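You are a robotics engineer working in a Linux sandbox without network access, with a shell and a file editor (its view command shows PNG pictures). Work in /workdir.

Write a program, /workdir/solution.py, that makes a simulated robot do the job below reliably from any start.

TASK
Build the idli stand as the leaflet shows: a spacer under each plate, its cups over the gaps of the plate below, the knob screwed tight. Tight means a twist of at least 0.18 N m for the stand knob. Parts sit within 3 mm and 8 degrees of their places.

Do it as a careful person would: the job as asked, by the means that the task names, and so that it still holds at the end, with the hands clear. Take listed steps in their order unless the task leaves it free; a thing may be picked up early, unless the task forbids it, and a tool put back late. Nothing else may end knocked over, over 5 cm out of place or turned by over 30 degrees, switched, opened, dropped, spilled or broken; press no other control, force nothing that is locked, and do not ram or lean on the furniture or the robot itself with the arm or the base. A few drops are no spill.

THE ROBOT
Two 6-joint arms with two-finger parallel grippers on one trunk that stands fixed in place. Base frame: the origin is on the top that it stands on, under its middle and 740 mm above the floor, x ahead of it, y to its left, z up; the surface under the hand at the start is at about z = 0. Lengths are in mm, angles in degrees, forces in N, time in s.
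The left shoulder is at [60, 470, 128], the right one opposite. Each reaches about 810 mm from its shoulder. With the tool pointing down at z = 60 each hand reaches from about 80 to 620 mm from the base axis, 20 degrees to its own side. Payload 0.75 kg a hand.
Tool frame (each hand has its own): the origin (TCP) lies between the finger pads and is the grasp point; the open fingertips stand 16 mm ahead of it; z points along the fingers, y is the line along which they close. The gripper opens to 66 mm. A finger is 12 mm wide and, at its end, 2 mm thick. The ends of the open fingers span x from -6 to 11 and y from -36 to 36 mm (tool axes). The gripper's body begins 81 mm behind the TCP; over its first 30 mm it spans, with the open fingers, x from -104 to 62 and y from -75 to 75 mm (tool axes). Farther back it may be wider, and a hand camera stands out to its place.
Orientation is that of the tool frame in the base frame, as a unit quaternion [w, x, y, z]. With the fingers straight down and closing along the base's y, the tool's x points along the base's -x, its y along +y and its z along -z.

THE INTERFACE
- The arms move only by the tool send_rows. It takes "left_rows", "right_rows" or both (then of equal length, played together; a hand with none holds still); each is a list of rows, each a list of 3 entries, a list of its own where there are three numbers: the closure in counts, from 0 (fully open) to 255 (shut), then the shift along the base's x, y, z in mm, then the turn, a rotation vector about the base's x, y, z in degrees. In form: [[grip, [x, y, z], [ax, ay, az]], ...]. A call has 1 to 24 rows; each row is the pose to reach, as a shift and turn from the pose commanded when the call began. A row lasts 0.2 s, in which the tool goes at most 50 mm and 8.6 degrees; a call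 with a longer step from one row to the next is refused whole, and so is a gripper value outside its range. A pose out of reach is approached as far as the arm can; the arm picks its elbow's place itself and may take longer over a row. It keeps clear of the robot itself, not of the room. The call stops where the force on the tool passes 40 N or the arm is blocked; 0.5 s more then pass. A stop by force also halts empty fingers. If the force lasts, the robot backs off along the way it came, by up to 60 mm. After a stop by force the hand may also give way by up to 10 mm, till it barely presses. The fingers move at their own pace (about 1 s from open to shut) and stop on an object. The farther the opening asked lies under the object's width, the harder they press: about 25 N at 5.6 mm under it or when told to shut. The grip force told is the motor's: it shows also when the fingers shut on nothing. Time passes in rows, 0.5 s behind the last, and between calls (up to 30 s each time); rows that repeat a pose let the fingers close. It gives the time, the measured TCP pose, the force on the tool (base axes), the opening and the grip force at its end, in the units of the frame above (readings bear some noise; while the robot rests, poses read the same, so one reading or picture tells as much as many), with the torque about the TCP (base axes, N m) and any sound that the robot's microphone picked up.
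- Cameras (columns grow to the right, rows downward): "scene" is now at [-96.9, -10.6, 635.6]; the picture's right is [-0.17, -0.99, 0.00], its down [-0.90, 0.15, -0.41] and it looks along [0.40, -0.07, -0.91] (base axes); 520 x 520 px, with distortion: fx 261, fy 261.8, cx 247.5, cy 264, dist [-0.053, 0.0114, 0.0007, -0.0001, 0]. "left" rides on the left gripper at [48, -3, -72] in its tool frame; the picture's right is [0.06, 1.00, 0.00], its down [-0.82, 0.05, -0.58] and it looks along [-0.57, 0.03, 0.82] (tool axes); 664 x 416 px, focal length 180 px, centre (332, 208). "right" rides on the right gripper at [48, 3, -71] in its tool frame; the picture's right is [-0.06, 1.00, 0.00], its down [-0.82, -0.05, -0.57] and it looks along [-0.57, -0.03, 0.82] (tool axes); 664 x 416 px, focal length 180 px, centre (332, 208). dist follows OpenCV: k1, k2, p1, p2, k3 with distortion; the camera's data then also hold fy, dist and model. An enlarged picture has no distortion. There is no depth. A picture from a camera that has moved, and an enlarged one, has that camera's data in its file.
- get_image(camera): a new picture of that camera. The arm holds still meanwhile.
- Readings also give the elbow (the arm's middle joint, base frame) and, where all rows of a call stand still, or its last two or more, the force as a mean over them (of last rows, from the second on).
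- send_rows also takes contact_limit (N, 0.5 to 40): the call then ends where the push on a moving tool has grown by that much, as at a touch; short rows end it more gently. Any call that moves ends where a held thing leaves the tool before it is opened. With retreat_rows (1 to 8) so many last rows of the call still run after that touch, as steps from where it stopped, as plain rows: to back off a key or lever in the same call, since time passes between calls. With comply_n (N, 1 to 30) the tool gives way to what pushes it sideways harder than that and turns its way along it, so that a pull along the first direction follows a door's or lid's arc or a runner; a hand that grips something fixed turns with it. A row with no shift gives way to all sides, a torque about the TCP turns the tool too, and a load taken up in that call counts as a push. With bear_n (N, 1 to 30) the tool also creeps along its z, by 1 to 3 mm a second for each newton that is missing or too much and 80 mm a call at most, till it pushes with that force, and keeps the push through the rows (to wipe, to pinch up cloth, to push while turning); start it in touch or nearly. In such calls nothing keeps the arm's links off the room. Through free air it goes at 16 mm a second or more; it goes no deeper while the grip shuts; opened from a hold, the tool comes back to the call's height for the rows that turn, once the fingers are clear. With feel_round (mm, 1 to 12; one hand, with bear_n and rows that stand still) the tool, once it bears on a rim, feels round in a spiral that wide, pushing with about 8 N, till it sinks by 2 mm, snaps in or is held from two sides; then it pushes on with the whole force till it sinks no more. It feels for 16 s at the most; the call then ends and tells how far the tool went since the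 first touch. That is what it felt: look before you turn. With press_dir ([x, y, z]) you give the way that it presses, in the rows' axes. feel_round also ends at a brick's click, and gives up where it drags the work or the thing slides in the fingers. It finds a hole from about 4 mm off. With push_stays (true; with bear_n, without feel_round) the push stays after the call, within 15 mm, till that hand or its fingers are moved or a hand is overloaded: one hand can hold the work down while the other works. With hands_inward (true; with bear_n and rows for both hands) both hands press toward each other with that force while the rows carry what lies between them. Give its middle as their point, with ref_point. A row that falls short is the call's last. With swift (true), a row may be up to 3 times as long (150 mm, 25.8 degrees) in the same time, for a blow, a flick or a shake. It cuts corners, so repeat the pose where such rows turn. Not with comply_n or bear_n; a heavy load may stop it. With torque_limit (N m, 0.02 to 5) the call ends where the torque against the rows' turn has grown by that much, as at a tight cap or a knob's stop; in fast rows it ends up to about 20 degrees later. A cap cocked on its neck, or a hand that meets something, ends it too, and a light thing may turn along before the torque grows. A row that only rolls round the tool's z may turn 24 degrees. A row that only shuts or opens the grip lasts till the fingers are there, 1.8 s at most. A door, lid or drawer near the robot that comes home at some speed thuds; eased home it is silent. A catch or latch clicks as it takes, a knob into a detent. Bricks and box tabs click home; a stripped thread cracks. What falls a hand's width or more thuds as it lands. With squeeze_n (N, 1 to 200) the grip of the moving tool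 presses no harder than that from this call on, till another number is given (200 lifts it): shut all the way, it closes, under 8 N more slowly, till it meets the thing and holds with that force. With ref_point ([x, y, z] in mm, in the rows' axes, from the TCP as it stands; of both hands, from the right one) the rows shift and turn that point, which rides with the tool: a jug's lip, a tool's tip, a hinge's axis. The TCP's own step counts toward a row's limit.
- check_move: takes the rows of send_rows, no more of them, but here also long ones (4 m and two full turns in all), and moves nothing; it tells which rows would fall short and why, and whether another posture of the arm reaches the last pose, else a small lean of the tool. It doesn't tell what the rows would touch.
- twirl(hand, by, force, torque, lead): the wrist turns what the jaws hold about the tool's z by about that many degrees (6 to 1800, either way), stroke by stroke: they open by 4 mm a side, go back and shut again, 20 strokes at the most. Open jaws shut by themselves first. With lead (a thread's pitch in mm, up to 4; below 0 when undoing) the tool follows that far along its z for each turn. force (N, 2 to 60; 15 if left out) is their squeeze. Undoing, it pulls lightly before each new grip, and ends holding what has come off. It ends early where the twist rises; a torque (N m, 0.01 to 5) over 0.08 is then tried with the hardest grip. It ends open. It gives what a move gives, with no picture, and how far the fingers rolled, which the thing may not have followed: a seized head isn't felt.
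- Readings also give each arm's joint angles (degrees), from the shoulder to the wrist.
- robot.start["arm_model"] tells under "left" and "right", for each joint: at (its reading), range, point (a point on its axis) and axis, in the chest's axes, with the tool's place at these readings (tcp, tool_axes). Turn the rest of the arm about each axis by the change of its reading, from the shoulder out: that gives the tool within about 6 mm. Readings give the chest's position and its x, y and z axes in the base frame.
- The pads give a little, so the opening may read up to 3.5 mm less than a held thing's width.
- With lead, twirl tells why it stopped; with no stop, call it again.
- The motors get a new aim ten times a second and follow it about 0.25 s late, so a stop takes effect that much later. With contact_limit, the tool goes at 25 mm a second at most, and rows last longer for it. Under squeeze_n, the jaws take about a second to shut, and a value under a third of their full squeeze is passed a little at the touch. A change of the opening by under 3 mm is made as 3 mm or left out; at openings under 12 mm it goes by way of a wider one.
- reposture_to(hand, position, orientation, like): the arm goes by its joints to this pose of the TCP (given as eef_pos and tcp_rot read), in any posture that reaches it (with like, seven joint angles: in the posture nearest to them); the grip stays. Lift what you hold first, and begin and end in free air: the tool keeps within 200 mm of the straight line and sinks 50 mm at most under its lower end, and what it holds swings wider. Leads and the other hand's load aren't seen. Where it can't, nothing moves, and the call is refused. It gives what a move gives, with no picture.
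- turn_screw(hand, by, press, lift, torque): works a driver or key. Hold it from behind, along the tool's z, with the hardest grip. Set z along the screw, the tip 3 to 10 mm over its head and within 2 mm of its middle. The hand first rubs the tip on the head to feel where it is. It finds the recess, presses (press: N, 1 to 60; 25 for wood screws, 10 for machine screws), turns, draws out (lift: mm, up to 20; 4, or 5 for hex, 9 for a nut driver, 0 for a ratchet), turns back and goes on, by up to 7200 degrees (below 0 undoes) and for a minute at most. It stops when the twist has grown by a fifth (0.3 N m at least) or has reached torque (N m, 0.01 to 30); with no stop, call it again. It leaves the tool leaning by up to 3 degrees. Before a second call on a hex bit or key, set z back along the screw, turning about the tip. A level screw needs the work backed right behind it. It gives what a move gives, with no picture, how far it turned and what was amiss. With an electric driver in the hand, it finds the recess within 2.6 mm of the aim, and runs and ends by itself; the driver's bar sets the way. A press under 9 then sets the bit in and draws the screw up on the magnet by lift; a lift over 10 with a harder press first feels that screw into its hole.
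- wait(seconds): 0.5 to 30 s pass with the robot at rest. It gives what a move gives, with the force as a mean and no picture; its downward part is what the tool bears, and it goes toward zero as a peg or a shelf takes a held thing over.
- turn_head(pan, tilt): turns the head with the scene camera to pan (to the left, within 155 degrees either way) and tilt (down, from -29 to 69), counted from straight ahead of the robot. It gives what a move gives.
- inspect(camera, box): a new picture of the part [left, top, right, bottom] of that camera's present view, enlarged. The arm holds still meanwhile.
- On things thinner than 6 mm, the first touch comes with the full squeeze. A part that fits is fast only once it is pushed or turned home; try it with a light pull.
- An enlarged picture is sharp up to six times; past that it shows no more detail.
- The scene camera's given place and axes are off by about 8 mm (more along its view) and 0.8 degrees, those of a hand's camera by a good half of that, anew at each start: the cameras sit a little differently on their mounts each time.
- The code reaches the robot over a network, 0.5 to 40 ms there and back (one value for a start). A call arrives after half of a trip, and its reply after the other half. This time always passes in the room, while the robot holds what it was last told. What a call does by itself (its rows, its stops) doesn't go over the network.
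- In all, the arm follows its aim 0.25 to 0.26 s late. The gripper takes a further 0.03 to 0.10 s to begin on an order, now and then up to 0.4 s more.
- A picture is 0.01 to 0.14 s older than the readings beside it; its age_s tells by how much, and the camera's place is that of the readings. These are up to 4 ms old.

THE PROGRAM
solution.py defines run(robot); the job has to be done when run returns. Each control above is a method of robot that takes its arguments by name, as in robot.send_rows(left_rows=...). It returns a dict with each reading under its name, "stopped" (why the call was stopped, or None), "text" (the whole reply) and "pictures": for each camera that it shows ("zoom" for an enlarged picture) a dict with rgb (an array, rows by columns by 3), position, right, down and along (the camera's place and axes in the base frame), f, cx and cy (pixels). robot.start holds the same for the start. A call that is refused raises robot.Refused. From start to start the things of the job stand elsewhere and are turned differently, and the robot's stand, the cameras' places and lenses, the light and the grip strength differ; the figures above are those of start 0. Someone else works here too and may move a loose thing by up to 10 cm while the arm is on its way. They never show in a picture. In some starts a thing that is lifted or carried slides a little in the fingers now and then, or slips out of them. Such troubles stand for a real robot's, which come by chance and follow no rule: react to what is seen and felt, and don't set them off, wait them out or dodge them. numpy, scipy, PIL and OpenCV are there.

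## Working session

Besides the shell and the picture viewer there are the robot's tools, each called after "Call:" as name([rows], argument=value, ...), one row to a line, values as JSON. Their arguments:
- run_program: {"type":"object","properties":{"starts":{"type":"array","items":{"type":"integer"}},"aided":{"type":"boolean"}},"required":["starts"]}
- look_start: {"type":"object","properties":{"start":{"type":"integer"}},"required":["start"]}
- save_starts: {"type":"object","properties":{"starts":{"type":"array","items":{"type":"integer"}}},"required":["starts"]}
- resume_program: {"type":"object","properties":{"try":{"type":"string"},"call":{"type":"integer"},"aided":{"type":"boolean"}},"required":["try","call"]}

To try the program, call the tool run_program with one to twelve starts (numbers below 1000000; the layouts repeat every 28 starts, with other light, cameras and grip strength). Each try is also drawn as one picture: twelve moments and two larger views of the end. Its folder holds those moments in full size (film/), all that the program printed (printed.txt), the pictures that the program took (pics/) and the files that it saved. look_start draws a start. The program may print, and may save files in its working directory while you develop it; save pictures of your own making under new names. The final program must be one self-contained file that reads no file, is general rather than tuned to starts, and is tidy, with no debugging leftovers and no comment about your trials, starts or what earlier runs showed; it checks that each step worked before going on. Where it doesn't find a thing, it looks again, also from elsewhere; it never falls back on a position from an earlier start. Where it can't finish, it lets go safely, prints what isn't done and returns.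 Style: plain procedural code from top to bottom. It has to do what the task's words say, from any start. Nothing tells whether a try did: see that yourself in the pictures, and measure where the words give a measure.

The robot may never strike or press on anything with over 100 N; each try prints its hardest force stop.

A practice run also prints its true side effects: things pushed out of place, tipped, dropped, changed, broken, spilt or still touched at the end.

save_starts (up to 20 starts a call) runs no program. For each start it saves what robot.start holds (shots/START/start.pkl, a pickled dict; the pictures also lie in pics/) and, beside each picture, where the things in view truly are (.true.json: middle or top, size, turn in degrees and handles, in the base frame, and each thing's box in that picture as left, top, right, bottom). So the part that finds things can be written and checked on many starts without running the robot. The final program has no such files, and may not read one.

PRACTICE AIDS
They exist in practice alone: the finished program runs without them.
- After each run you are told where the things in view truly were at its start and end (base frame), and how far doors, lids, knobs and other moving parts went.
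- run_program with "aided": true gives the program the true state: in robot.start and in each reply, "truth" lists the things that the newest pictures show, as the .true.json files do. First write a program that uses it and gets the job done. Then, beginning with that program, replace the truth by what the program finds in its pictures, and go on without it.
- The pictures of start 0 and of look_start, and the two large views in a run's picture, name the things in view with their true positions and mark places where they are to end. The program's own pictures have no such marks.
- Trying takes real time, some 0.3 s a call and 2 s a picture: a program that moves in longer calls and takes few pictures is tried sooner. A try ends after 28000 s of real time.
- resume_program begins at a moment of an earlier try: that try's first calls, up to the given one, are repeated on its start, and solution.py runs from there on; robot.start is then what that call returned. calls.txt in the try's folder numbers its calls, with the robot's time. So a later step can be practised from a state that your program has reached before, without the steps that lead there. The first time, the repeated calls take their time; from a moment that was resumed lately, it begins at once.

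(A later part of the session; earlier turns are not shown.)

```bash
cd /workdir; cat dev/p8_handle.py
```

```text
# ---------------------------------------------------------------- handling the parts

FINDERS = {"spacer": find_spacer, "knob": find_knob}
GRIP_WIDTHS = {"plate": 2 * HUB_RADIUS, "spacer": 2 * SPACER_RADIUS, "knob": 2 * KNOB_RADIUS,
               "knob's neck": 2 * KNOB_NECK_RADIUS, "base": 2 * ROD_RADIUS}
UNDERSIDES = {"plate": HUB_BOTTOM, "spacer": 0.0, "knob": 0.0}
FIRST_LOOK = 75.0           # height over the grasp
FED = 5.3                   # a part that sinks so far below the rod's tip is on the rod


def viewpoint(job, arm, place, away, lean, swivel):
    """A pose that points the tool at place, as near as may be to this lean and swivel."""
    columns = obstacles(job)
    options = []
    for its_lean in LEANS:
        for course in courses(arm, place):
            pose = tool_at(place, course, its_lean) @ frame(position=-away * UP)
            cost = cost_of(job, arm, pose, columns, 0)
            wish = ((its_lean - lean) / 15) ** 2 + ((course - bearing(arm, place) - swivel) / 40) ** 2
            options.append((3 * cost + wish, pose))
    cost, pose = min(options, key=lambda option: option[0])
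    return pose if np.isfinite(cost) else None


def learn_arm(job, arm):
    """Look at plates from several poses to learn where the hand truly goes."""
    find_mount(arm)
    plates = sorted((thing["pose"] for thing in job["things"] if thing["kind"] == "plate"),
                    key=lambda pose: distance(pose[:3, 3], arm["shoulder"]))
    own = [pose for pose in plates if pose[1, 3] * arm["side"] > 0] or plates[:1]
    tour = [(own[0], 230, 0, 0), (job["stand"], 230, 15, 0), (own[-1], 130, 22, 45), (own[0], 120, -15, -45),
            (job["stand"], 240, 25, -30), (own[0], 200, 10, 30)]
    for plate, away, lean, swivel in tour:
        pose = viewpoint(job, arm, plate[:3, 3], away, lean, swivel)
        if pose is None or len(arm["sightings"]) >= 4:
            continue
        travel(arm, pose, 235)
        if arm["sightings"]:
            fit = plate_from_hand(arm, plate, spread=24, lean=3)
        else:
            fit = plate_from_hand(arm, plate, spread=50, lean=6, yaw_spread=16, depth=0.12)
        if not fit or fit["holes"] < 6:
            continue
        now = plate_from_scene(job, plate, spread=6, yaw_spread=4, depth=0)
        if now and distance(now["place"][:3, 3], plate[:3, 3]) < 3:
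            calibrate(arm, fit["pose"], levelled(plate))
    if len(arm["sightings"]) < 2:
        raise Trouble(f"the {arm['hand']} camera didn't find the plates")
    park(arm)


def look_from_above(job, arm, place):
    """The hand camera's view round a place, cut off at the fingertips; None where the hand can't get there."""
    pose = viewpoint(job, arm, place, 250, 0, 0)
    if pose is None:
        return None
    travel(arm, pose, 235)
    view = hand_view(arm, place, 200)
    fingers = project(view, apply(inverse(arm["mount"]), FINGER_POINTS))
    return dict(view, rgb=view["rgb"][:int(fingers[:, 1].min())])


def behind_stand(job):
    """The place on the table that the stand hides from the scene camera."""
    stand = job["stand"][:3, 3] * [1, 1, 0]
    return stand + 140 * unit(stand - job["eye"][:3, 3] * [1, 1, 0])


def look_elsewhere(job):
    """Look for missing things with the hands' cameras: behind the stand, then all over the table."""
    def confirm(kind, guess):
        fit = resting_from_hand(arm, kind, guess) if kind in TILTS else plate_from_hand(arm, guess, yaw_spread=44)
        return fit and fit["place"]

    behind = behind_stand(job)
    for arm in sorted(job["arms"], key=lambda arm: distance(arm["shoulder"], behind)):
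        own_side = [np.array([x, y * arm["side"], 0]) for x, y in ((430, 300), (260, 130), (110, 220))]
        for place in [behind] + own_side:
            view = look_from_above(job, arm, place) if any(missing(job, kind) > 0 for kind in SIZES) else None
            if view:
                keep(find_knob, view, np.eye(4), {}, None)  #dbg
                spot_things(job, table_map([view]), view["pose"][:3, 3], confirm)
                print("elsewhere", arm["hand"], place.round(), [(t["kind"][0], t["pose"][:2, 3].round().tolist()) for t in job["things"]])  #dbg
        park(arm)


def part_from_hand(arm, kind, guess, spread, drops=(0,), **plate_search):
    """The pose of a part near guess, or lower by one of the drops, as the hand's camera shows it; or None."""
    if kind in FINDERS:
        view = hand_view(arm, apply(guess, SIZES[kind][1] / 2 * UP), 1.5 * SIZES[kind][0] + spread)
        finder, search = FINDERS[kind], {"spread": spread}
    else:
        view = hand_view(arm, guess[:3, 3], PLATE_RADIUS + spread)
        finder, search = find_plate, dict(plate_search, spread=spread)
    best, pose = 0, None
    for drop in drops:
        fit = sight(finder, view, shifted(guess, -drop * UP), **search)
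        if fit and fit["score"] > 1.08 * best:
            best, pose = fit["score"], fit["place"]
    if pose is not None and kind in FINDERS:
        return frame(align(guess[:3, 2], pose[:3, 2]) @ guess[:3, :3], pose[:3, 3])
    return pose


def holds(arm):
    """Whether the fingers' opening fits the part that they are to hold."""
    load = arm["load"]
    if load and load["kind"] == "stray":
        return arm["width"] > 10
    return bool(load) and -6 < arm["width"] - GRIP_WIDTHS[load["kind"]] < 3


def load_pose(arm):
    return tool_pose(arm) @ arm["load"]["held"]


def look_at_load(arm):
    """Measure how the held part sits between the fingers; gives by how much that has changed."""
    load = arm["load"]
    if not holds(arm):
        raise Trouble(f"the {load['kind']} has left the fingers")
    for spread, yaw_spread, lean in ((5, 12, 0), (14, 32, 6), (14, 32, 12)):
        pose = part_from_hand(arm, load["kind"], load_pose(arm), spread, drops=(0, 5, 10),
                              yaw_spread=yaw_spread, lean=lean)
        if pose is not None:
            change = difference(pose, load_pose(arm))
            load["held"] = inverse(tool_pose(arm)) @ pose
            print("  held", load["kind"], arm["width"], change.round(2))  #dbg
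            return change
    raise Trouble(f"the {load['kind']} doesn't show between the fingers")


def examine(job, arm, thing, tool):
    """Look from a pose of the tool how a spacer or the knob rests; gives whether that is as was thought."""
    kind, before, tilt = thing["kind"], thing["pose"], thing["tilt"]
    arm["grip"] = OPEN
    travel(arm, tool)
    fit = resting_from_hand(arm, kind, before)
    if not fit:
        forget(job, thing)
        job["empty places"].append(before[:3, 3])
        raise Trouble(f"the {kind} isn't where it was seen")
    thing.update(pose=fit["place"], tilt=fit["tilt"])
    turned = wrap(yaw_of(fit["place"]) - yaw_of(before), 180 if kind == "spacer" else 360)
    print("  examined", kind, fit["tilt"], (fit["place"][:3, 3] - before[:3, 3]).round(1), round(turned))  #dbg
    return fit["tilt"] == tilt and abs(turned) < 13


def pick_up(arm, grasp, kind, home, lift=25):
    """Come down to the grasp, shut the fingers on the part that rests at home, and lift it."""
    move(arm, shifted(grasp, 7 * UP), speed=60)
    print("  above", miss(arm, grasp).round(1))  #dbg
    if miss(arm, grasp)[2] < -14:
        raise Trouble(f"something holds the hand off the {kind}")
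    settle(arm, grasp, 1.0 if kind == "knob" else 1.6, 1.0)
    arm["load"] = {"kind": kind, "home": home, "held": inverse(tool_pose(arm)) @ home}
    set_grip(arm, SHUT)
    if not holds(arm):
        raise Trouble(f"the fingers missed the {kind}")
    move(arm, shifted(tool_pose(arm), lift * UP), speed=60)


def take(job, plan, lift=25):
    """Pick up the plan's thing, after two looks at it on the way down."""
    arm, thing, kind = plan["arm"], plan["thing"], plan["thing"]["kind"]
    place = thing["pose"][:3, 3] * ([1, 1, 0] if kind in FINDERS else 1)
    stack = inverse(thing["pose"]) @ top_plate(job) if kind == "base" else np.eye(4)
    arm["grip"] = OPEN
    for rise, spread in ((FIRST_LOOK, 16), (24, 7)):
        travel(arm, shifted(gripping(kind, place, plan["course"], plan["lean"]), rise * UP))
        pose = part_from_hand(arm, kind, upright(place, yaw_of(thing["pose"])) @ stack, spread)
        if pose is None:
            raise Trouble(f"the {kind} isn't where it was seen")
        thing["pose"] = pose = pose @ inverse(stack)
        print("  saw", kind, (pose[:3, 3] - place).round(2), round(tilt_of(pose), 2))  #dbg
        eye = (tool_pose(arm) @ arm["mount"])[:3, 3]
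        height = np.clip(pose[2, 3], -3, 3) / 2 if kind in FINDERS else pose[2, 3]
        place = on_level(eye, pose[:3, 3], height)
    grasp = gripping(kind, place, plan["course"], plan["lean"])
    pick_up(arm, grasp, kind, upright(place, yaw_of(thing["pose"])), lift)


def let_go(arm):
    """Open the fingers and rise straight up."""
    set_grip(arm, grip_for(arm["width"] + 24))
    arm["load"] = None
    pose = tool_pose(arm)
    move(arm, shifted(pose, 20 * UP), at_height(pose, max(pose[2, 3] + 25, 205)), speed=120)


def set_down(arm, place):
    """Put the held part on the table at a pose."""
    target = place @ inverse(arm["load"]["held"])
    travel(arm, shifted(target, 12 * UP))
    move(arm, shifted(target, -1.5 * UP), speed=25, touching=True)
    let_go(arm)


def end_yaw(plan):
    """The held part's yaw when the tool has the plan's last course."""
    load = plan["arm"]["load"]
    return yaw_of(gripping(load["kind"], [0, 0, 0], plan["end course"], plan["lean"]) @ load["held"])


def tip_from_hand(job, arm, spread, yaw_spread):
    """The rod's tip by the hand's camera, turned as the top plate is, which may hang askew on the rod."""
    fit = plate_from_hand(arm, top_plate(job), spread=spread, yaw_spread=yaw_spread, depth=0.03)
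    if not fit:
        raise Trouble("the stand isn't where it was seen")
    top = fit["place"] if tilt_of(fit["place"]) < 1.5 else levelled(fit["place"])
    print("  rod", (apply(top, (ROD_TOP - job["plates"] * STOREY) * UP) - rod_tip(job)).round(2), round(tilt_of(fit["place"]), 2), fit["holes"], round(fit["score"], 2))  #dbg
    return top @ frame(position=(ROD_TOP - job["plates"] * STOREY) * UP)


def tip_for(job, arm):
    """The rod's tip, measured in the same frame as the held part."""
    if arm["load"]["kind"] == "plate":
        fit = plate_from_scene(job, load_pose(arm), spread=8, yaw_spread=4, depth=0.03)
        if not fit:
            return rod_tip(job)
        print("  scene-arm", difference(fit["place"], load_pose(arm)).round(2), fit["holes"], round(fit["score"], 2))  #dbg
        return rod_tip(job) + load_pose(arm)[:3, 3] - fit["place"][:3, 3]
    return tip_from_hand(job, arm, 10, 8)[:3, 3]


def tool_over(arm, tip, yaw, gap):
    """The tool's pose that has the held part's underside gap mm over the rod's tip."""
    load = arm["load"]
    return upright(tip + (gap - UNDERSIDES[load["kind"]]) * UP, yaw) @ inverse(load["held"])


def feed_onto_rod(job, arm, yaw):
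    """Bring the held part's bore over the rod and feed it on; gives the place of the rod's tip."""
    hover = tool_over(arm, rod_tip(job), yaw, 20)
    travel(arm, hover, max(205, hover[2, 3]))
    for attempt in range(7):
        look_at_load(arm)
        tip = tip_for(job, arm) + (1.5 * heading(137 * attempt) if attempt > 1 else 0)
        if not np.isfinite(strain(arm, tool_over(arm, tip, yaw, 11), 1.0)):
            break
        move(arm, tool_over(arm, tip, yaw, 11), speed=40)
        settle(arm, tool_over(arm, tip, yaw, 5), 1.0, 2.5)
        for depth in (9, 15):
            move(arm, tool_over(arm, tip, yaw, -depth), speed=20, touching=True)
            sunk = miss(arm, tool_over(arm, tip, yaw, 0))[2]
            print("  fed", depth, miss(arm, tool_over(arm, tip, yaw, 0)).round(2))  #dbg
            if not 1.5 < sunk < FED + 1:
                break
        if sunk > FED:
            change = np.zeros(6) if arm["load"]["kind"] == "knob" else look_at_load(arm)
            if sunk - change[2] > FED - 1 and np.hypot(*change[3:5]) < 5:
                return tip
        move(arm, shifted(tool_pose(arm), 22 * UP), speed=40, touching=True)
    raise Trouble(f"the {arm['load']['kind']} doesn't go onto the rod")


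def slide_home(job, arm, tip, yaw):
    """Lower the held part along the rod, as far as the gripper's body lets it, and let go."""
    load = arm["load"]
    seat = job["plates"] * STOREY + HUB_TOP + (SPACER_HEIGHT if load["kind"] == "plate" else 0)
    room = 72 + np.linalg.norm(load["held"][:3, 3]) - UNDERSIDES[load["kind"]]
    end = tool_over(arm, tip, yaw, -min(ROD_TOP - seat - 1.5, room))
    move(arm, end, speed=45, touching=True)
    print("  down", miss(arm, end).round(2))  #dbg
    let_go(arm)
```

```bash
cd /workdir; cat dev/p9_job.py; diff /tmp/dev_bak5/p8_handle.py dev/p8_handle.py | head -120
```

```text
# ---------------------------------------------------------------- screwing the knob

STROKE = 155.0              # the wrist rolls from so far back to so far ahead
DOWN_FORCES = (15, 20, 10, 24)      # too little lets the stand turn on the table, too much lets the fingers slip
TIGHT, TIGHT_ENOUGH = 0.27, 0.22    # N m beyond what the wrist and the running thread take


def grip_knob(job, arm):
    """Centre the open fingers on the rod and shut them on the knob."""
    fit = plate_from_hand(arm, top_plate(job), spread=12, yaw_spread=16, depth=0.03)
    if not fit:
        raise Trouble("the stand isn't where it was seen")
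    place = apply(fit["place"], (ROD_TOP - 3 * STOREY) * UP) - ROD_TOP * UP
    print("  axis", (place - job["stand"][:3, 3]).round(1), wrap(yaw_of(fit["place"]) - yaw_of(top_plate(job)), 90).round(1), fit["holes"], "tcp", (tool_pose(arm)[:3, 3] - place).round(1))  #dbg
    job["stand"] = upright(place, yaw_of(fit["place"]) - 3 * 45)
    target = screwing_pose(arm, place, yaw_of(tool_pose(arm) @ frame(about_y(180))))
    if tool_pose(arm)[2, 3] > target[2, 3] + 10:
        move(arm, at_height(target, tool_pose(arm)[2, 3]), shifted(target, 6 * UP), speed=60)
    settle(arm, target, 0.8, 2.0)
    set_grip(arm, SHUT)
    if abs(arm["width"] - GRIP_WIDTHS["knob"]) > 4:
        raise Trouble("the fingers missed the knob")


def spin_knob(arm, idle_twists):
    """One brisk stroke, which notes the twist of the running thread; True where the knob got snug."""
    while arm["joints"][5] < STROKE - 2:
        stopped = roll(arm, min(STROKE - arm["joints"][5], 170), 9, torque_limit=0.1)
        print("  roll", arm["joints"][5].round(), arm["twist"], arm["push"], stopped and stopped[:70])  #dbg
        if stopped or arm["twist"] > np.median(idle_twists) + 0.08:
            return True
        idle_twists.append(arm["twist"])
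    return False


def tighten_knob(arm, idle):
    """Turn in small steps till the knob is tight or the twist stops growing; gives the twist reached."""
    twists, levels = [0.0, 0.0], [0.0]
    while levels[-1] < TIGHT and (len(levels) < 8 or max(levels[-4:]) > max(levels[:-4]) + 0.015):
        roll(arm, 3, 3)
        twists.append(arm["twist"] - idle)
        levels.append(np.mean(twists[-3:]))
        print("  step", arm["joints"][5].round(), arm["twist"], arm["push"], round(idle, 2))  #dbg
    print("  twist", round(max(levels), 3), len(levels) - 1)  #dbg
    return max(levels)


def screw_knob(job):
    """Run the knob down in strokes and tighten it, bearing down so that the stand doesn't turn along."""
    arm = min(job["arms"], key=lambda arm: strain(arm, screwing_pose(arm, job["stand"][:3, 3]), 1.5))
    over = shifted(screwing_pose(arm, job["stand"][:3, 3]), 35 * UP)
    if not np.isfinite(strain(arm, over, 1.5)):
        raise Trouble("neither hand reaches the knob from straight above")
    snug, idle_twists, twists = knob_is_down(job), [0.06], []
    arm["grip"] = OPEN
    travel(arm, over, over[2, 3])
    for _ in range(20):
        roll(arm, (-30 if snug else -STROKE) - arm["joints"][5], 22)
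        grip_knob(job, arm)
        press(arm, DOWN_FORCES[len(twists)])
        print("  press", arm["push"], arm["width"], arm["time"])  #dbg
        if snug:
            twist = tighten_knob(arm, np.median(idle_twists))
            snug = twist > 0.08
            if snug:
                twists.append(twist)
        else:
            snug = spin_knob(arm, idle_twists)
        press(arm, 3)
        set_grip(arm, grip_for(54))
        if max(twists, default=0) > TIGHT or len(twists) == len(DOWN_FORCES):
            break
    let_go(arm)
    park(arm)
    find_stand(job, 3)
    if max(twists, default=0) < TIGHT_ENOUGH or not knob_is_down(job):
        raise Trouble("the knob isn't tight on its seat")
    job["knob"] = "tight"


# ---------------------------------------------------------------- the job

ROUNDS = 12                 # fresh starts after trouble, at the most
STEPS = 20                  # in one round, at the most


def loose(job, kind):
    """The loose things of a kind, those next to the stand first."""
    return sorted((thing for thing in job["things"] if thing["kind"] == kind),
                  key=lambda thing: distance(thing["pose"][:3, 3], rod_tip(job)))


def shift_base(job, plan):
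    """Lift the base by its rod and set it down where the hands have room to work."""
    arm, shift = plan["arm"], plan["shift"]
    print("shift", arm["hand"], plan["lean"], round(plan["course"]), shift.round(), round(plan["cost"], 1))  #dbg
    take(job, plan)
    set_down(arm, shifted(arm["load"]["home"], shift))
    job["stand"] = shifted(job["stand"], shift)
    park(arm)
    find_stand(job, job["plates"])


def relay(job, plan):
    """Move a part to where it can be taken to the rod."""
    arm, kind = plan["arm"], plan["thing"]["kind"]
    print("relay", kind, arm["hand"], plan["lean"], round(plan["course"]), round(plan["end course"]), plan["goal"], round(plan["cost"], 1))  #dbg
    forget(job, plan["thing"])
    take(job, plan)
    look_at_load(arm)
    pose = upright(plan["goal"], end_yaw(plan))
    set_down(arm, pose)
    job["things"].append({"kind": kind, "pose": pose, "tilt": 0})
    park(arm)


def right_part(job, plan):
    """Turn a fallen spacer or knob toward upright, or lay it where that can be done."""
    arm, thing, kind = plan["arm"], plan["thing"], plan["thing"]["kind"]
    print("right", kind, arm["hand"], plan["lean"], round(plan["course"]), plan["tilt"], plan["end tilt"], plan["spot"][:2, 3], round(yaw_of(plan["spot"])), round(plan["cost"], 1))  #dbg

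    def grasp():
        return pinching(kind, thing["pose"][:3, 3], plan["course"], plan["lean"], plan["tilt"], plan["along"])

    if all(examine(job, arm, thing, shifted(grasp(), rise * UP)) for rise in (FIRST_LOOK, 35)):
        home = upright(thing["pose"][:3, 3], plan["course"]) @ resting(kind, plan["tilt"])
        pick_up(arm, grasp(), "knob's neck" if thing["tilt"] == 180 else kind, home)
        set_down(arm, plan["spot"] @ resting(kind, plan["end tilt"]))
        thing.update(pose=plan["spot"], tilt=0)
    park(arm)


def stands_upright(job, plan):
    """Whether the plan's thing is a plate, or else a spacer or knob that is seen not to have fallen over."""
    arm, thing = plan["arm"], plan["thing"]
    if thing["kind"] == "plate":
        return True
    grasp = gripping(thing["kind"], thing["pose"][:3, 3], plan["course"], plan["lean"])
    return examine(job, arm, thing, shifted(grasp, FIRST_LOOK * UP))


def add_part(job, plan):
    """Put the next spacer or plate, or the knob, on the rod and see that it sits there."""
    arm, kind = plan["arm"], plan["thing"]["kind"]
    print(kind, arm["hand"], plan["lean"], round(plan["course"]), round(plan["end course"]), round(plan["cost"], 1), "t", arm["time"], "call", job["robot"].count)  #dbg
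    forget(job, plan["thing"])
    take(job, plan)
    if kind == "plate":
        look_at_load(arm)
        find_stand(job, job["plates"])
        yaw = end_yaw(plan) + wrap(yaw_of(top_plate(job)) + 45 - end_yaw(plan), 90)
    else:
        yaw = end_yaw(plan)
    slide_home(job, arm, feed_onto_rod(job, arm, yaw), yaw)
    park(arm)
    before = progress(job)
    check_stand(job, job["plates"] + (kind == "plate"))
    if progress(job) == before:
        raise Trouble(f"the {kind} doesn't show on the stand")


def straighten_plate(job):
    """Lift the top plate a little on the rod and turn it so that its cups lie over the gaps."""
    thing, askew = {"kind": "plate", "pose": top_plate(job)}, job["askew"]
    place, columns = thing["pose"][:3, 3], obstacles(job, stand=False)
    plan = easiest_grip(job, thing, columns, [(place, 0), (place, -askew)])
    if not plan:
        raise Trouble("neither hand can turn the top plate")
    print("straighten", round(askew, 1), plan["arm"]["hand"], plan["lean"], round(plan["course"]), round(plan["cost"], 1))  #dbg
    arm = plan["arm"]
    take(job, plan, 6)
    target = arm["load"]["home"] @ frame(about_z(-askew)) @ inverse(arm["load"]["held"])
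    move(arm, shifted(target, 6 * UP), target, speed=40, touching=True)
    let_go(arm)
    park(arm)
    check_stand(job, job["plates"])


def progress(job):
    return job["plates"], job["spacers"], job["knob"]


def check_stand(job, *counts):
    """See where the stand is and what is on it."""
    before = job["stand"]
    find_stand(job, *counts)
    if job["plates"] == 3:
        job["knob"] = "loose" if knob_gap(job) is None else "on"
    elif job["spacers"] == job["plates"] and spacer_shows(job):
        job["spacers"] += 1
    if job["plates"] and job["knob"] == "loose" and distance(before[:3, 3], job["stand"][:3, 3]) < 8:
        askew = wrap(job["askew"] + yaw_of(job["stand"]) - yaw_of(before), 90)
        job["askew"] = askew if abs(askew) > 3 else 0.0
        print("  askew", round(askew, 1))  #dbg


def clear_away(job, thing):
    """Take a fallen part to a free spot, if there is one and a hand can get at it; gives whether that was done."""
    plan = thing and plan_rescue(job, thing)
    if plan:
        rescue(job, plan)
    return bool(plan)


def take_stock(job):
    """Find everything, at the start and after any trouble, and clear away what has fallen on other things."""
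    for arm in job["arms"]:
        park(arm)
    if "stand" in job:
        if job["plates"] < 3:
            survey(job)
            clear_away(job, caught_plate(job))
        check_stand(job, *range(job["plates"], job["spacers"] + 1))
    else:
        set_scene_camera(job)
    survey(job)
    for arm in job["arms"]:
        if len(arm["sightings"]) < 2:
            learn_arm(job, arm)
    look_elsewhere(job)
    clear_away(job, stray_part(job))


def make_way(job, kind):
    """No part of this kind can be taken as things stand: move one that lies awkwardly, or else the base."""
    things = loose(job, kind)
    for thing in things:
        if thing["tilt"] and clear_away(job, dict(thing, pose=shifted(thing["pose"], SIZES[kind][0] * UP))):
            return
    plan = plan_shift(job, things) if things else None if job["uncovered"] else plan_shift(job, (), (180, 210))
    if not plan:
        raise Trouble(f"no {kind} was found within reach")
    shift_base(job, plan)
    if not things:
        job["uncovered"] = True
        take_stock(job)


def next_step(job):
    """Do the leaflet's next step, or what it takes to make that step possible."""
    if job["askew"]:
        return straighten_plate(job)
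    if job["knob"] == "on":
        return screw_knob(job)
    awkward = min(screwing_strain(arm, job["stand"][:3, 3]) for arm in job["arms"])
    plan = plan_shift(job) if awkward > (3 if job["plates"] else 1) else None
    if plan:
        return shift_base(job, plan)
    kind = "knob" if job["plates"] == 3 else "plate" if job["spacers"] > job["plates"] else "spacer"
    for planner, act in ((plan_feed, add_part), (plan_relay, relay)):
        for thing in loose(job, kind):
            plan = plan_righting(job, thing) if thing["tilt"] else planner(job, thing)
            if plan and thing["tilt"]:
                return right_part(job, plan)
            if plan:
                return act(job, plan) if stands_upright(job, plan) else park(plan["arm"])
    return make_way(job, kind)


def free_hands(job):
    """Put back what a hand holds, and open the fingers."""
    for arm in job["arms"]:
        try:
            if holds(arm):
                set_down(arm, arm["load"]["home"])
            elif arm["grip"] == SHUT:
                let_go(arm)
        except (Trouble, job["robot"].Refused) as trouble:
            print(f"While letting go: {trouble}")


def run(robot):
    robot = Counted(robot)  #dbg
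    job = {"robot": robot, "arms": [make_arm(robot, hand) for hand in ("left", "right")],
           "plates": 0, "spacers": 0, "knob": "loose", "askew": 0.0,
           "things": [], "empty places": [], "uncovered": False}
    job = HOOK(job)  #dbg
    for _ in range(ROUNDS):
        try:
            take_stock(job)
            for _ in range(STEPS):
                checkpoint(job, f"c{robot.count}")  #dbg
                next_step(job)
                if job["knob"] == "tight":
                    print("The stand is built and its knob is tight.")
                    return
        except (Trouble, robot.Refused, ValueError) as trouble:
            print(f"Trouble: {trouble}")
            if isinstance(trouble, ValueError): import traceback; print("Trouble", traceback.format_exc())  #dbg
            free_hands(job)
            checkpoint(job, f"t{robot.count}")  #dbg
    print(f"Not done: {job['spacers']} of 3 spacers and {job['plates']} of 3 plates are on, "
          f"and the knob is {'not tight' if job['knob'] == 'on' else 'not on'}.")
52a53,69
> def look_from_above(job, arm, place):
>     """The hand camera's view round a place, cut off at the fingertips; None where the hand can't get there."""
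>     pose = viewpoint(job, arm, place, 250, 0, 0)
>     if pose is None:
>         return None
>     travel(arm, pose, 235)
>     view = hand_view(arm, place, 200)
>     fingers = project(view, apply(inverse(arm["mount"]), FINGER_POINTS))
>     return dict(view, rgb=view["rgb"][:int(fingers[:, 1].min())])
> 
> 
> def behind_stand(job):
>     """The place on the table that the stand hides from the scene camera."""
>     stand = job["stand"][:3, 3] * [1, 1, 0]
>     return stand + 140 * unit(stand - job["eye"][:3, 3] * [1, 1, 0])
> 
> 
59,60c76
<     stand = job["stand"][:3, 3] * [1, 1, 0]
<     behind = stand + 140 * unit((stand - job["eye"][:3, 3]) * [1, 1, 0])
---
>     behind = behind_stand(job)
64,68c80,81
<             wanted = any(missing(job, kind) > 0 for kind in SIZES)
<             pose = viewpoint(job, arm, place, 250, 0, 0) if wanted else None
<             if pose is not None:
<                 travel(arm, pose, 235)
<                 view = hand_view(arm, place, 200)
---
>             view = look_from_above(job, arm, place) if any(missing(job, kind) > 0 for kind in SIZES) else None
>             if view:
95a109,110
>     if load and load["kind"] == "stray":
>         return arm["width"] > 10
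125a141
>         forget(job, thing)
136a153,155
>     print("  above", miss(arm, grasp).round(1))  #dbg
>     if miss(arm, grasp)[2] < -14:
>         raise Trouble(f"something holds the hand off the {kind}")
160c179
<         place = eye + (pose[:3, 3] - eye) * (eye[2] - height) / (eye[2] - pose[2, 3])
---
>         place = on_level(eye, pose[:3, 3], height)
186a206,215
> def tip_from_hand(job, arm, spread, yaw_spread):
>     """The rod's tip by the hand's camera, turned as the top plate is, which may hang askew on the rod."""
>     fit = plate_from_hand(arm, top_plate(job), spread=spread, yaw_spread=yaw_spread, depth=0.03)
>     if not fit:
>         raise Trouble("the stand isn't where it was seen")
>     top = fit["place"] if tilt_of(fit["place"]) < 1.5 else levelled(fit["place"])
>     print("  rod", (apply(top, (ROD_TOP - job["plates"] * STOREY) * UP) - rod_tip(job)).round(2), round(tilt_of(fit["place"]), 2), fit["holes"], round(fit["score"], 2))  #dbg
>     return top @ frame(position=(ROD_TOP - job["plates"] * STOREY) * UP)
> 
> 
195,199c224
<     fit = plate_from_hand(arm, top_plate(job), spread=10, yaw_spread=8, depth=0.03)
<     if not fit:
<         raise Trouble("the stand isn't where it was seen")
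<     print("  rod", (apply(fit["place"], (ROD_TOP - job["plates"] * STOREY) * UP) - rod_tip(job)).round(2), round(tilt_of(fit["place"]), 2), fit["holes"], round(fit["score"], 2))  #dbg
<     return apply(fit["place"], (ROD_TOP - job["plates"] * STOREY) * UP)
---
>     return tip_from_hand(job, arm, 10, 8)[:3, 3]
```

```bash
cd /workdir; cat dev/p8b_fallen.py; cat dev/p6_look.py
```

```text
# ---------------------------------------------------------------- parts that have fallen on or against others

SLANTS = [about_z(angle) @ about_y(tilt) for tilt in range(0, 66, 8)
          for angle in np.linspace(0, 360, np.clip(tilt, 1, 24), endpoint=False)]
ATTITUDES = [about_z(137.5 * k) @ about_y(np.degrees(np.arccos(1 - (k + 0.5) / 80))) for k in range(160)]
HAND_FACES = ConvexHull(HAND_POINTS).equations
OPENINGS = {"plate": 66, "spacer": 34, "knob": 50}      # narrow enough to dip into a cup


def slanted_rims(chart, eye, top):
    """Poses at which the map shows a plate's rim, at any slant, on the table or on the stand's top."""
    field = edge_field(chart["image"], cv2.erode(chart["seen"].astype(np.uint8), np.ones((5, 5))), 1.5)
    near = cv2.dilate(chart["taken"].astype(np.uint8), np.ones((9, 9))) & ~BEYOND_REACH
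    marks = MAP_POINTS[::2, ::2][near[::2, ::2] > 0]
    best, poses = np.zeros(len(marks)), np.tile(np.eye(4), (len(marks), 1, 1))
    for slant in SLANTS:
        sine = np.hypot(*slant[:2, 2])
        on_rim = 3.5 + PLATE_RADIUS * sine
        for height, reach in ((max(on_rim, PLATE_REST + CUP_CIRCLE * sine), np.inf), (top[2] + on_rim, 70)):
            centres = on_level(eye, marks, height)
            which = np.flatnonzero((apart(centres, [top]) < reach) & (unit(eye - centres) @ slant[:, 2] > 0.33))
            if not len(which):
                continue
            rims = on_level(eye, centres[which, None] + RIM_EDGES[::4, :3] @ slant.T, PLATE_REST)
            cells = (rims[..., :2] - MAP_CORNER) / MAP_STEP
            x, y = unit(np.roll(cells, 1, 1) - np.roll(cells, -1, 1)).transpose(2, 0, 1)
            found = sample(field, cells[..., ::-1])
            scores = (found[..., 0] * (x * x - y * y) - found[..., 1] * 2 * x * y).mean(1)
            better = which[scores > best[which]]
            best[which] = np.maximum(best[which], scores)
            poses[better, :3, :3], poses[better, :3, 3] = slant, centres[better]
    places = []
    while best.max() > 0.2 and len(places) < 20:
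        pose = poses[best.argmax()]
        print("  slanted", pose[:3, 3].round(), round(tilt_of(pose)), best.max().round(2))  #dbg
        places += [pose, nudged(pose, np.r_[0, 0, 0, 180 * unit(eye - pose[:3, 3])])]      # both look alike
        best[apart(marks, [marks[best.argmax()]]) < 40] = 0
    return [pose for pose in places if tilt_of(pose) < 70]


def caught_on_map(job, chart, eye, look):
    """A plate that leans on something or has slid under the stand's rim, or None; look(guess) looks closer."""
    top = top_plate(job)[:3, 3]
    for guess in slanted_rims(chart, eye[:3, 3], top):
        fit = look(guess, yaw_spread=44, lean=6, depth=0.09)
        if fit and fit["holes"] >= 2:
            pose, away = fit["place"], distance(fit["place"][:3, 3], top)
            print("  caught?", pose[:3, 3].round(), round(tilt_of(pose)), round(away))  #dbg
            if (away > 10 and tilt_of(pose) > 4) or (pose[2, 3] < 20 and away < 2 * PLATE_RADIUS + 4):
                return {"kind": "plate", "pose": pose}
    return None


def caught_plate(job):
    """Look for such a plate with the scene camera and, while a plate is missing, behind the stand with the hands."""
    plate = caught_on_map(job, scene_map(job), job["eye"], partial(plate_from_scene, job))
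    for arm in job["arms"]:
        view = look_from_above(job, arm, behind_stand(job)) if not plate and missing(job, "plate") > 0 else None
        if view:
            plate = caught_on_map(job, table_map([view]), view["pose"], partial(plate_from_hand, arm))
            park(arm)
    return plate


def lying_on_plate(points, kind):
    """Where the middle of a spacer or knob is that lies over these points of a plate's face."""
    dip = np.sqrt(np.maximum(CUP_CURVE ** 2 - apart(points, CUPS) ** 2, 0)) - CUP_CURVE + CUP_DEPTH
    return points + (SIZES[kind][0] - np.maximum(dip, 0))[..., None] * UP


def blot_on_plate(view, plate, kind, post):
    """The point of a plate's face with signs of a spacer (fine detail) or the knob (darkness), or None.

    plate is the plate's pose in the camera's frame, post is the height of the rod that stands out of it.
    """
    image, clear = rectify(view, plate, 100, 0.5)
    points = np.mgrid[0:1, -100:100.1:0.5, -100:100.1:0.5][::-1, 0].transpose(1, 2, 0)
    eye, radii, tone = inverse(plate)[:3, 3], np.linalg.norm(points, axis=2), np.log(image.mean(2) + 25)
    clear &= radii < 82
    if kind == "spacer":
        signs = np.minimum(abs(cv2.GaussianBlur(tone, (0, 0), 0.8) - cv2.GaussianBlur(tone, (0, 0), 1.6)) * 25, 1)
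        clear &= (apart(points, HOLES) > 3.5) & (abs(apart(points, CUPS) - CUP_RADIUS) > 1.8)
        for height, radius in ((HUB_TOP, HUB_RADIUS + 2), (post, 2 * ROD_RADIUS)):
            clear &= apart(points, on_level(eye, np.arange(0, height + 1, 2)[:, None] * UP, 0)) > radius
    else:
        signs = np.clip((np.median(tone[clear]) - tone) / 1.5, 0, 1)
    disc = cv2.getStructuringElement(cv2.MORPH_ELLIPSE, (int(4.4 * SIZES[kind][0]) | 1,) * 2)
    total, share = (cv2.filter2D(np.float32(part), -1, disc / disc.sum()) for part in (signs * clear, clear))
    cells = on_level(eye, lying_on_plate(points, kind), 0)[..., :2] * 2 + 200
    scores = sample(total / np.maximum(share, 0.5) ** 0.7, cells) * (radii > 19) * (radii < 81)
    print("  blot", kind, scores.max().round(2))  #dbg
    return points.reshape(-1, 3)[scores.argmax()] if scores.max() > 0.3 else None


def middle_near(view, plate, kind, point):
    """The middle of a spacer or knob that lies on a plate near point, in the plate's frame.

    As glare and mirror images can mislead the outline's fit, it is only followed halfway.
    """
    model, measure, _ = MATCHERS[kind]
    radius, height = SIZES[kind]
    middles = lying_on_plate(point + np.mgrid[-8:9, -8:9, 0:1].reshape(3, -1).T * radius / 9, kind)
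    scores = []
    for attitude in ATTITUDES:
        pose = plate @ frame(attitude, point - attitude[:, 2] * height / 2)
        if kind == "knob" or pose[:3, 2] @ pose[:3, 3] < 0:
            scores.append(measure(view, pose, model(pose)[::2], (middles - point) @ plate[:3, :3].T))
    return (middles[np.max(scores, 0).argmax()] + middles[len(middles) // 2]) / 2


def stray_part(job):
    """A missing knob or spacer that lies on the stand or on a loose plate, or None."""
    kinds = [kind for kind in ("knob", "spacer") if missing(job, kind) > 0]
    hosts = [(top_plate(job), ROD_TOP - job["plates"] * STOREY)]
    hosts += [(thing["pose"], 0) for thing in job["things"] if thing["kind"] == "plate"]
    for guess, post in hosts if kinds else []:
        view = scene_view(job, guess[:3, 3], 100)
        fit = sight(find_plate, view, guess, depth=0.03)
        for kind in kinds if fit else []:
            point = blot_on_plate(view, fit["pose"], kind, post)
            if point is not None:
                middle = apply(fit["place"], middle_near(view, fit["pose"], kind, point))
                return {"kind": kind, "pose": upright(middle), "host": fit["place"]}
    return None


def post_gap(tool, top, radius):
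    """The gap between the hand, on its way down to a pose, and an upright post."""
    points = apply(inverse(tool), top - np.arange(0, 200, 5)[:, None] * UP)
    return (points @ HAND_FACES[:, :3].T + HAND_FACES[:, 3]).max(1).min() - radius


def plan_rescue(job, thing):
    """A way to take a plate by its hub, or a spacer or knob by its middle, to a free spot; or None."""
    kind, place, host = thing["kind"], thing["pose"][:3, 3], thing.get("host", thing["pose"])
    slant, around = frame(align(UP, thing["pose"][:3, 2]), place), obstacles(job)
    columns = around[apart(around, [host[:3, 3]]) > 10]
    posts = [(rod_tip(job), ROD_RADIUS)]
    if kind != "plate" and "host" in thing:
        posts.append((apply(host, HUB_TOP * UP), HUB_RADIUS))

    def grip(course, lean):
        return gripping(kind, [0, 0, 0], course, lean) if kind == "plate" else tool_at([0, 0, 0], course, lean) @ PINCH

    picks = []
    for arm in job["arms"]:
        for lean in (*LEANS, FULL_LEAN, -FULL_LEAN):
            for course in courses(arm, place):
                grasp = slant @ grip(course, lean)
                gap = min(post_gap(grasp, *post) for post in posts)
                cost = cost_of(job, arm, grasp, columns, max(CARRY_HEIGHT - place[2], 0)) if gap > 3 else np.inf
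                picks.append((cost + (lean / 25) ** 2 + (max(20 - gap, 0) / 6) ** 2, arm, lean, grasp))
    spots = [spot + (0 if kind == "plate" else SIZES[kind][0] + 2) * UP for spot in free_spots(job, thing)]
    for price, arm, lean, grasp in sorted(picks, key=lambda pick: pick[0])[:12:3]:
        ends = [shifted(grip(course, lean), spot) for spot in spots for course in courses(arm, spot)[3::3]]
        prices = [cost_of(job, arm, end, around, CARRY_HEIGHT) + distance(end[:3, 3], MIDDLE) / 150
                  + 30 / max(room_at(job, end[:3, 3], SIZES[kind][0], around), 1) for end in ends]
        if np.isfinite(price + min(prices, default=np.inf)):
            print("right rescue", kind, arm["hand"], lean, place.round(), round(tilt_of(slant)), round(price, 1), ends[np.argmin(prices)][:3, 3].round(), round(min(prices), 1))  #dbg
            return {"arm": arm, "thing": thing, "grasp": grasp, "end": ends[np.argmin(prices)]}
    return None


def way_out(job, plate):
    """The shift that frees a caught plate: out from under the stand's rim, or up and off the stand."""
    top, place, normal = top_plate(job)[:3, 3], plate[:3, 3], plate[:3, 2]
    outward, overlap = unit((place - top) * [1, 1, 0]), 2 * PLATE_RADIUS + 5 - distance(place, top)
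    if overlap > 0 and (top + PLATE_RADIUS * outward - place) @ normal > 10 and distance(place, top) > PLATE_RADIUS:
        return overlap * outward
    return 8 * outward + 25 * UP


def rescue(job, plan):
    """Take a fallen part to a free spot; the plate that it lies on, or is, guides the hand."""
    arm, thing, grasp, kind = plan["arm"], plan["thing"], plan["grasp"], plan["thing"]["kind"]
    pose, host = thing["pose"], thing["pose"] if kind == "plate" else thing.get("host")
    arm["grip"] = int(grip_for(OPENINGS[kind]))
    for rise, spread in ((FIRST_LOOK, 16), (35, 7)):
        travel(arm, shifted(grasp, rise * UP), 240)
        seen = None if host is None else part_from_hand(arm, "plate", host, spread, lean=3)
        if seen is not None:
            print("  host", difference(seen, host).round(1))  #dbg
            pose, grasp, host = (seen @ inverse(host) @ each for each in (pose, grasp, host))
    pick_up(arm, grasp, kind if kind == "plate" else "stray", pose, 4)
    freed = shifted(tool_pose(arm), way_out(job, pose) if kind == "plate" else 25 * UP)
    move(arm, freed, speed=30, touching=True)
    move(arm, at_height(freed, max(freed[2, 3], 240)), speed=100)
    home = plan["end"] @ arm["load"]["held"]
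    if kind == "plate":
        look_at_load(arm)
        home = upright([*home[:2, 3], PLATE_REST], yaw_of(plan["end"] @ arm["load"]["held"]))
    arm["load"]["home"] = home
    set_down(arm, home)
    park(arm)
    survey(job)

# ---------------------------------------------------------------- looking

def zoom(robot, camera, lens, pose, centre, radius):
    """An enlarged view of the ball round centre, for a camera at pose."""
    local = apply(inverse(pose), centre)
    flat = local[:2] / max(local[2], 1)
    square = min(flat @ flat, 3.0)
    k1, k2 = lens.get("dist", (0, 0))[:2]
    middle = np.array([lens["cx"], lens["cy"]]) + lens["f"] * flat * (1 + k1 * square + k2 * square ** 2)
    size = np.array(lens["rgb"].shape[1::-1])
    half = lens["f"] * radius / max(local[2], 1) * np.sqrt(1 + flat ** 2)
    span = size * np.clip((2 * half / size).max(), 1 / 6, 1)
    corner = np.clip(middle - span / 2, 0, size - span)
    reply = robot.inspect(camera=camera, box=[int(round(v)) for v in (*corner, *(corner + span))])
    view = make_view(reply["pictures"]["zoom"])
    view["pose"] = pose
    return view


def scene_view(job, centre, radius):
    return zoom(job["robot"], "scene", job["lens"], job["eye"], centre, radius)


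def hand_view(arm, centre, radius):
    return zoom(arm["robot"], arm["hand"], arm["lens"], tool_pose(arm) @ arm["mount"], centre, radius)


def sight(finder, view, guess, **search):
    """Fit a thing in a view; the fit's "place" is its pose in the room."""
    fit = finder(view, inverse(view["pose"]) @ guess, **search)
    keep(finder, view, guess, search, fit)  #dbg
    if fit:
        fit["place"] = view["pose"] @ fit["pose"]
    return fit


def tilt_of(pose):
    return angle_between(pose[:3, 2], UP)


def levelled(pose):
    return upright(pose[:3, 3], yaw_of(pose))


def find_mount(arm):
    """Tell the hand camera's place on the tool from the open fingertips."""
    for radius in (42, 60, 100):
        view = hand_view(arm, apply(tool_pose(arm), [3, 0, 10]), radius)
        fit = find_fingers(view, inverse(arm["mount"]))
        if fit:
            arm["mount"] = arm["first mount"] = inverse(fit["pose"])
            return
    raise Trouble(f"the {arm['hand']} camera doesn't show the fingers")


def calibrate(arm, plate_seen, plate):
    """Add a sighting of a plate that stands at a known pose, and fit the arm's errors anew."""
    arm["sightings"].append((arm["joints"], plate_seen, plate))

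    def adopt(errors):
        arm["offsets"], arm["shift"] = errors[:6], errors[6:9]
        arm["mount"] = frame(turn(errors[9:])) @ arm["first mount"]

    def misfit(errors):
        adopt(errors)
        misses = [difference(pose_at(arm, joints) @ arm["mount"] @ seen, known) / np.repeat([1.0, 0.3], 3)
                  for joints, seen, known in arm["sightings"]]
        return np.r_[np.ravel(misses), errors / [2, 2, 2, 4, 4, 5, 10, 10, 3, 0.5, 0.5, 0.5]]

    arm["errors"] = least_squares(misfit, arm.get("errors", np.zeros(12)), loss="soft_l1", f_scale=2).x
    adopt(arm["errors"])
    print("  calib", arm["hand"], arm["errors"].round(1), (misfit(arm["errors"])[:-12].reshape(-1, 6) * np.repeat([1.0, 0.3], 3))[-1].round(2))  #dbg


def plate_from_scene(job, guess, **search):
    spread = search.get("spread", 12)
    return sight(find_plate, scene_view(job, guess[:3, 3], PLATE_RADIUS + 4 + spread), guess, **search)


def plate_from_hand(arm, guess, **search):
    spread = search.get("spread", 12)
    return sight(find_plate, hand_view(arm, guess[:3, 3], PLATE_RADIUS + spread), guess, **search)


def resting_from_hand(arm, kind, guess):
    view = hand_view(arm, guess[:3, 3] + RIMS[kind][-1][1] / 2 * UP, 40 if kind == "spacer" else 50)
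    return sight(find_resting, view, guess, kind=kind, spread=20)


def scene_map(job):
    return table_map([scene_view(job, [x, y, 0], 195) for x in (130, 470) for y in (-340, 0, 340)])


def shadow_of(eye, place, radius):
    """The map's cells that a level disc hides from a camera at eye."""
    stretch = (eye[2] - PLATE_REST) / max(eye[2] - place[2], 20)
    return np.linalg.norm(MAP_POINTS - (eye + stretch * (place - eye)), axis=-1) < radius * stretch


def top_plate(job):
    """Pose of the plate that lies uppermost on the stand."""
    return job["stand"] @ upright(job["plates"] * STOREY * UP, 45 * job["plates"])


def rod_tip(job):
    return job["stand"][:3, 3] + ROD_TOP * UP


def four_plates(job):
    """The poses of the base's plate and the loose ones, or None where not all of them show."""
    places = []
    for place in rims_on_map(scene_map(job)):
        fit = plate_from_scene(job, upright(place), spread=24, yaw_spread=44)
        if fit and fit["holes"] >= 7 and all(distance(fit["place"][:3, 3], p[:3, 3]) > 100 for p in places):
            places.append(fit["place"])
        if len(places) == 4:
            return places
    return None


def set_scene_camera(job):
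    """Level the scene camera by the plates, and tell the base from the loose ones by its height."""
    for pan, tilt in ((0, 63), (0, 55), (8, 68), (-8, 60)):
        job["robot"].turn_head(pan=pan, tilt=tilt)
        job["lens"] = job["robot"].get_image(camera="scene")["pictures"]["scene"]
        job["eye"] = make_view(job["lens"])["told"]
        places = four_plates(job)
        if places:
            break
    else:
        raise Trouble("the base and the three plates weren't found")
    eye, normal = job["eye"][:3, 3], unit(sum(place[:3, 2] for place in places))
    level = frame(align(normal, UP), eye) @ frame(position=-eye)
    places = sorted((level @ place for place in places), key=lambda place: place[2, 3])
    lift = (PLATE_REST - np.mean([place[2, 3] for place in places[:3]])) * UP
    job["eye"] = shifted(level @ job["eye"], lift)
    job["stand"] = levelled(shifted(places[3], lift))
    print("level", [(shifted(p, lift)[:3, 3].round(1).tolist(), round(tilt_of(p), 2)) for p in places])  #dbg


def stand_guesses(job, plates):
    """Where the top of the stand may be with so many plates on it: as last seen, else wherever a rim shows."""
    top = upright(job["stand"][:3, 3] + plates * STOREY * UP, yaw_of(job["stand"]) + 45 * plates)
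    yield top
    chart = table_map([scene_view(job, top[:3, 3], 230)], top[2, 3])
    for place in [place for place in rims_on_map(chart) if distance(place, top[:3, 3]) < 150][:2]:
        yield upright([place[0], place[1], top[2, 3]])


def find_stand(job, *counts):
    """Measure the stand anew; counts are the numbers of plates that may be on it, the likeliest first."""
    for guesses in zip(*(stand_guesses(job, count) for count in counts)):
        for guess in guesses:
            fit = plate_from_scene(job, guess, yaw_spread=44, depth=0.03)
            if not fit:
                continue
            top = fit["place"]
            storeys = (top[2, 3] - BASE_REST) / STOREY
            print("  stand", top[:3, 3].round(1), round(yaw_of(top) % 90, 1), round(tilt_of(top), 2), fit["holes"], round(fit["score"], 2))  #dbg
            if round(storeys) in counts and abs(storeys - round(storeys)) < 0.13 and tilt_of(top) < 6:
                job["plates"] = round(storeys)
                yaw = yaw_of(top) - 45 * job["plates"]
                job["stand"] = upright(top[:3, 3] - job["plates"] * STOREY * UP, yaw)
                return
    raise Trouble("the stand wasn't found upright")


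def spacer_shows(job):
    """Whether the rod comes out of a spacer rather than out of the top plate's bare hub."""
    seat = shifted(top_plate(job), HUB_TOP * UP)
    view = scene_view(job, seat[:3, 3], 30)
    hub, spacer = (bore_contrast(view, inverse(view["pose"]) @ shifted(seat, rise * UP))
                   for rise in (0, SPACER_HEIGHT))
    keep(find_spacer, view, seat, {}, None)  #dbg
    print("  spacer shows", round(hub, 2), round(spacer, 2))  #dbg
    return spacer > hub


def knob_gap(job):
    """How far the knob stands over its seat, or None where it isn't on the rod."""
    seat = shifted(job["stand"], KNOB_SEAT * UP)
    view = scene_view(job, apply(seat, 20 * UP), 40)
    pose = inverse(view["pose"]) @ seat
    gaps, sides = np.mgrid[-6:14:0.5, -2:3].reshape(2, -1, 1)
    shifts = gaps * pose[:3, 2] + sides * unit(np.cross(pose[:3, 3], pose[:3, 2]))
    contrasts = outline_contrast(view, pose, knob_edges(pose), shifts)
    keep(find_knob, view, seat, {"gap": 1}, None)  #dbg
    print("  knob gap", gaps[contrasts.argmax(), 0], contrasts.max().round(2))  #dbg
    return gaps[contrasts.argmax(), 0] if contrasts.max() > 0.25 else None


def knob_is_down(job):
    gap = knob_gap(job)
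    return gap is not None and gap < 2


def missing(job, kind):
    """How many loose things of a kind are yet to be found."""
    wanted = {"plate": 3 - job["plates"], "spacer": 3 - job["spacers"], "knob": int(job["knob"] == "loose")}
    return wanted[kind] - sum(thing["kind"] == kind for thing in job["things"])


def forget(job, thing):
    job["things"] = [other for other in job["things"] if other is not thing]


def is_new(job, kind, place):
    """Whether a thing of this kind is still wanted and none is known at this place."""
    apart = 100 if kind == "plate" else 22
    return missing(job, kind) > 0 and all(
        distance(place, thing["pose"][:3, 3]) > apart for thing in job["things"] if thing["kind"] == kind)


def spot_things(job, chart, eye, confirm):
    """Note the loose things on a map that was taken from eye; gives the cells that are hidden.

    confirm(kind, guess) looks closer and gives the thing's pose, or None where it isn't one.
    """
    top = top_plate(job)[:3, 3]
    hidden = BEYOND_REACH.copy()
    for height in np.arange(10, ROD_TOP + BASE_REST + 10, 5):
        hidden |= shadow_of(eye, [top[0], top[1], height], PLATE_RADIUS + 5 if height < top[2] + 6 else 12)

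    def note(kind, place):
        pose = confirm(kind, upright(place)) if is_new(job, kind, place) else None
        if pose is not None and is_new(job, kind, pose[:3, 3]):
            job["things"].append({"kind": kind, "pose": pose, "tilt": 0})

    for place in rims_on_map(chart):
        if distance(place, top) > 120:
            note("plate", place)
    for thing in job["things"]:
        if thing["kind"] == "plate":
            hidden |= shadow_of(eye, thing["pose"][:3, 3], PLATE_RADIUS + 5)
    for kind, place in specks_on_map(chart, hidden):
        height = SPACER_HEIGHT if kind == "spacer" else 0.65 * KNOB_HEIGHT
        note(kind, on_level(eye, place, height) - height * UP)
    return hidden


def survey(job):
    """Find the loose things and the leaflet with the scene camera."""
    def confirm(kind, guess):
        if kind == "plate":
            fit = plate_from_scene(job, guess, yaw_spread=44, depth=0.03)
            return fit and fit["place"]
        return guess if all(distance(guess[:3, 3], place) > 12 for place in job["empty places"]) else None

    chart, eye = scene_map(job), job["eye"][:3, 3]
    earlier, job["things"] = job["things"], []
    hidden = spot_things(job, chart, eye, confirm)
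    for thing in earlier:
        place = thing["pose"][:3, 3]
        if thing["kind"] != "plate" and on_map(hidden, place) and is_new(job, thing["kind"], place):
            job["things"].append(thing)
    foot = leaflet_on_map(chart)
    if foot is not None and "leaflet" not in job:
        job["leaflet"] = on_level(eye, foot, 0)
    print("survey", [(t["kind"][0], t["pose"][:2, 3].round().tolist()) for t in job["things"]], job.get("leaflet", np.zeros((2, 3)))[:, :2].round().tolist())  #dbg
```

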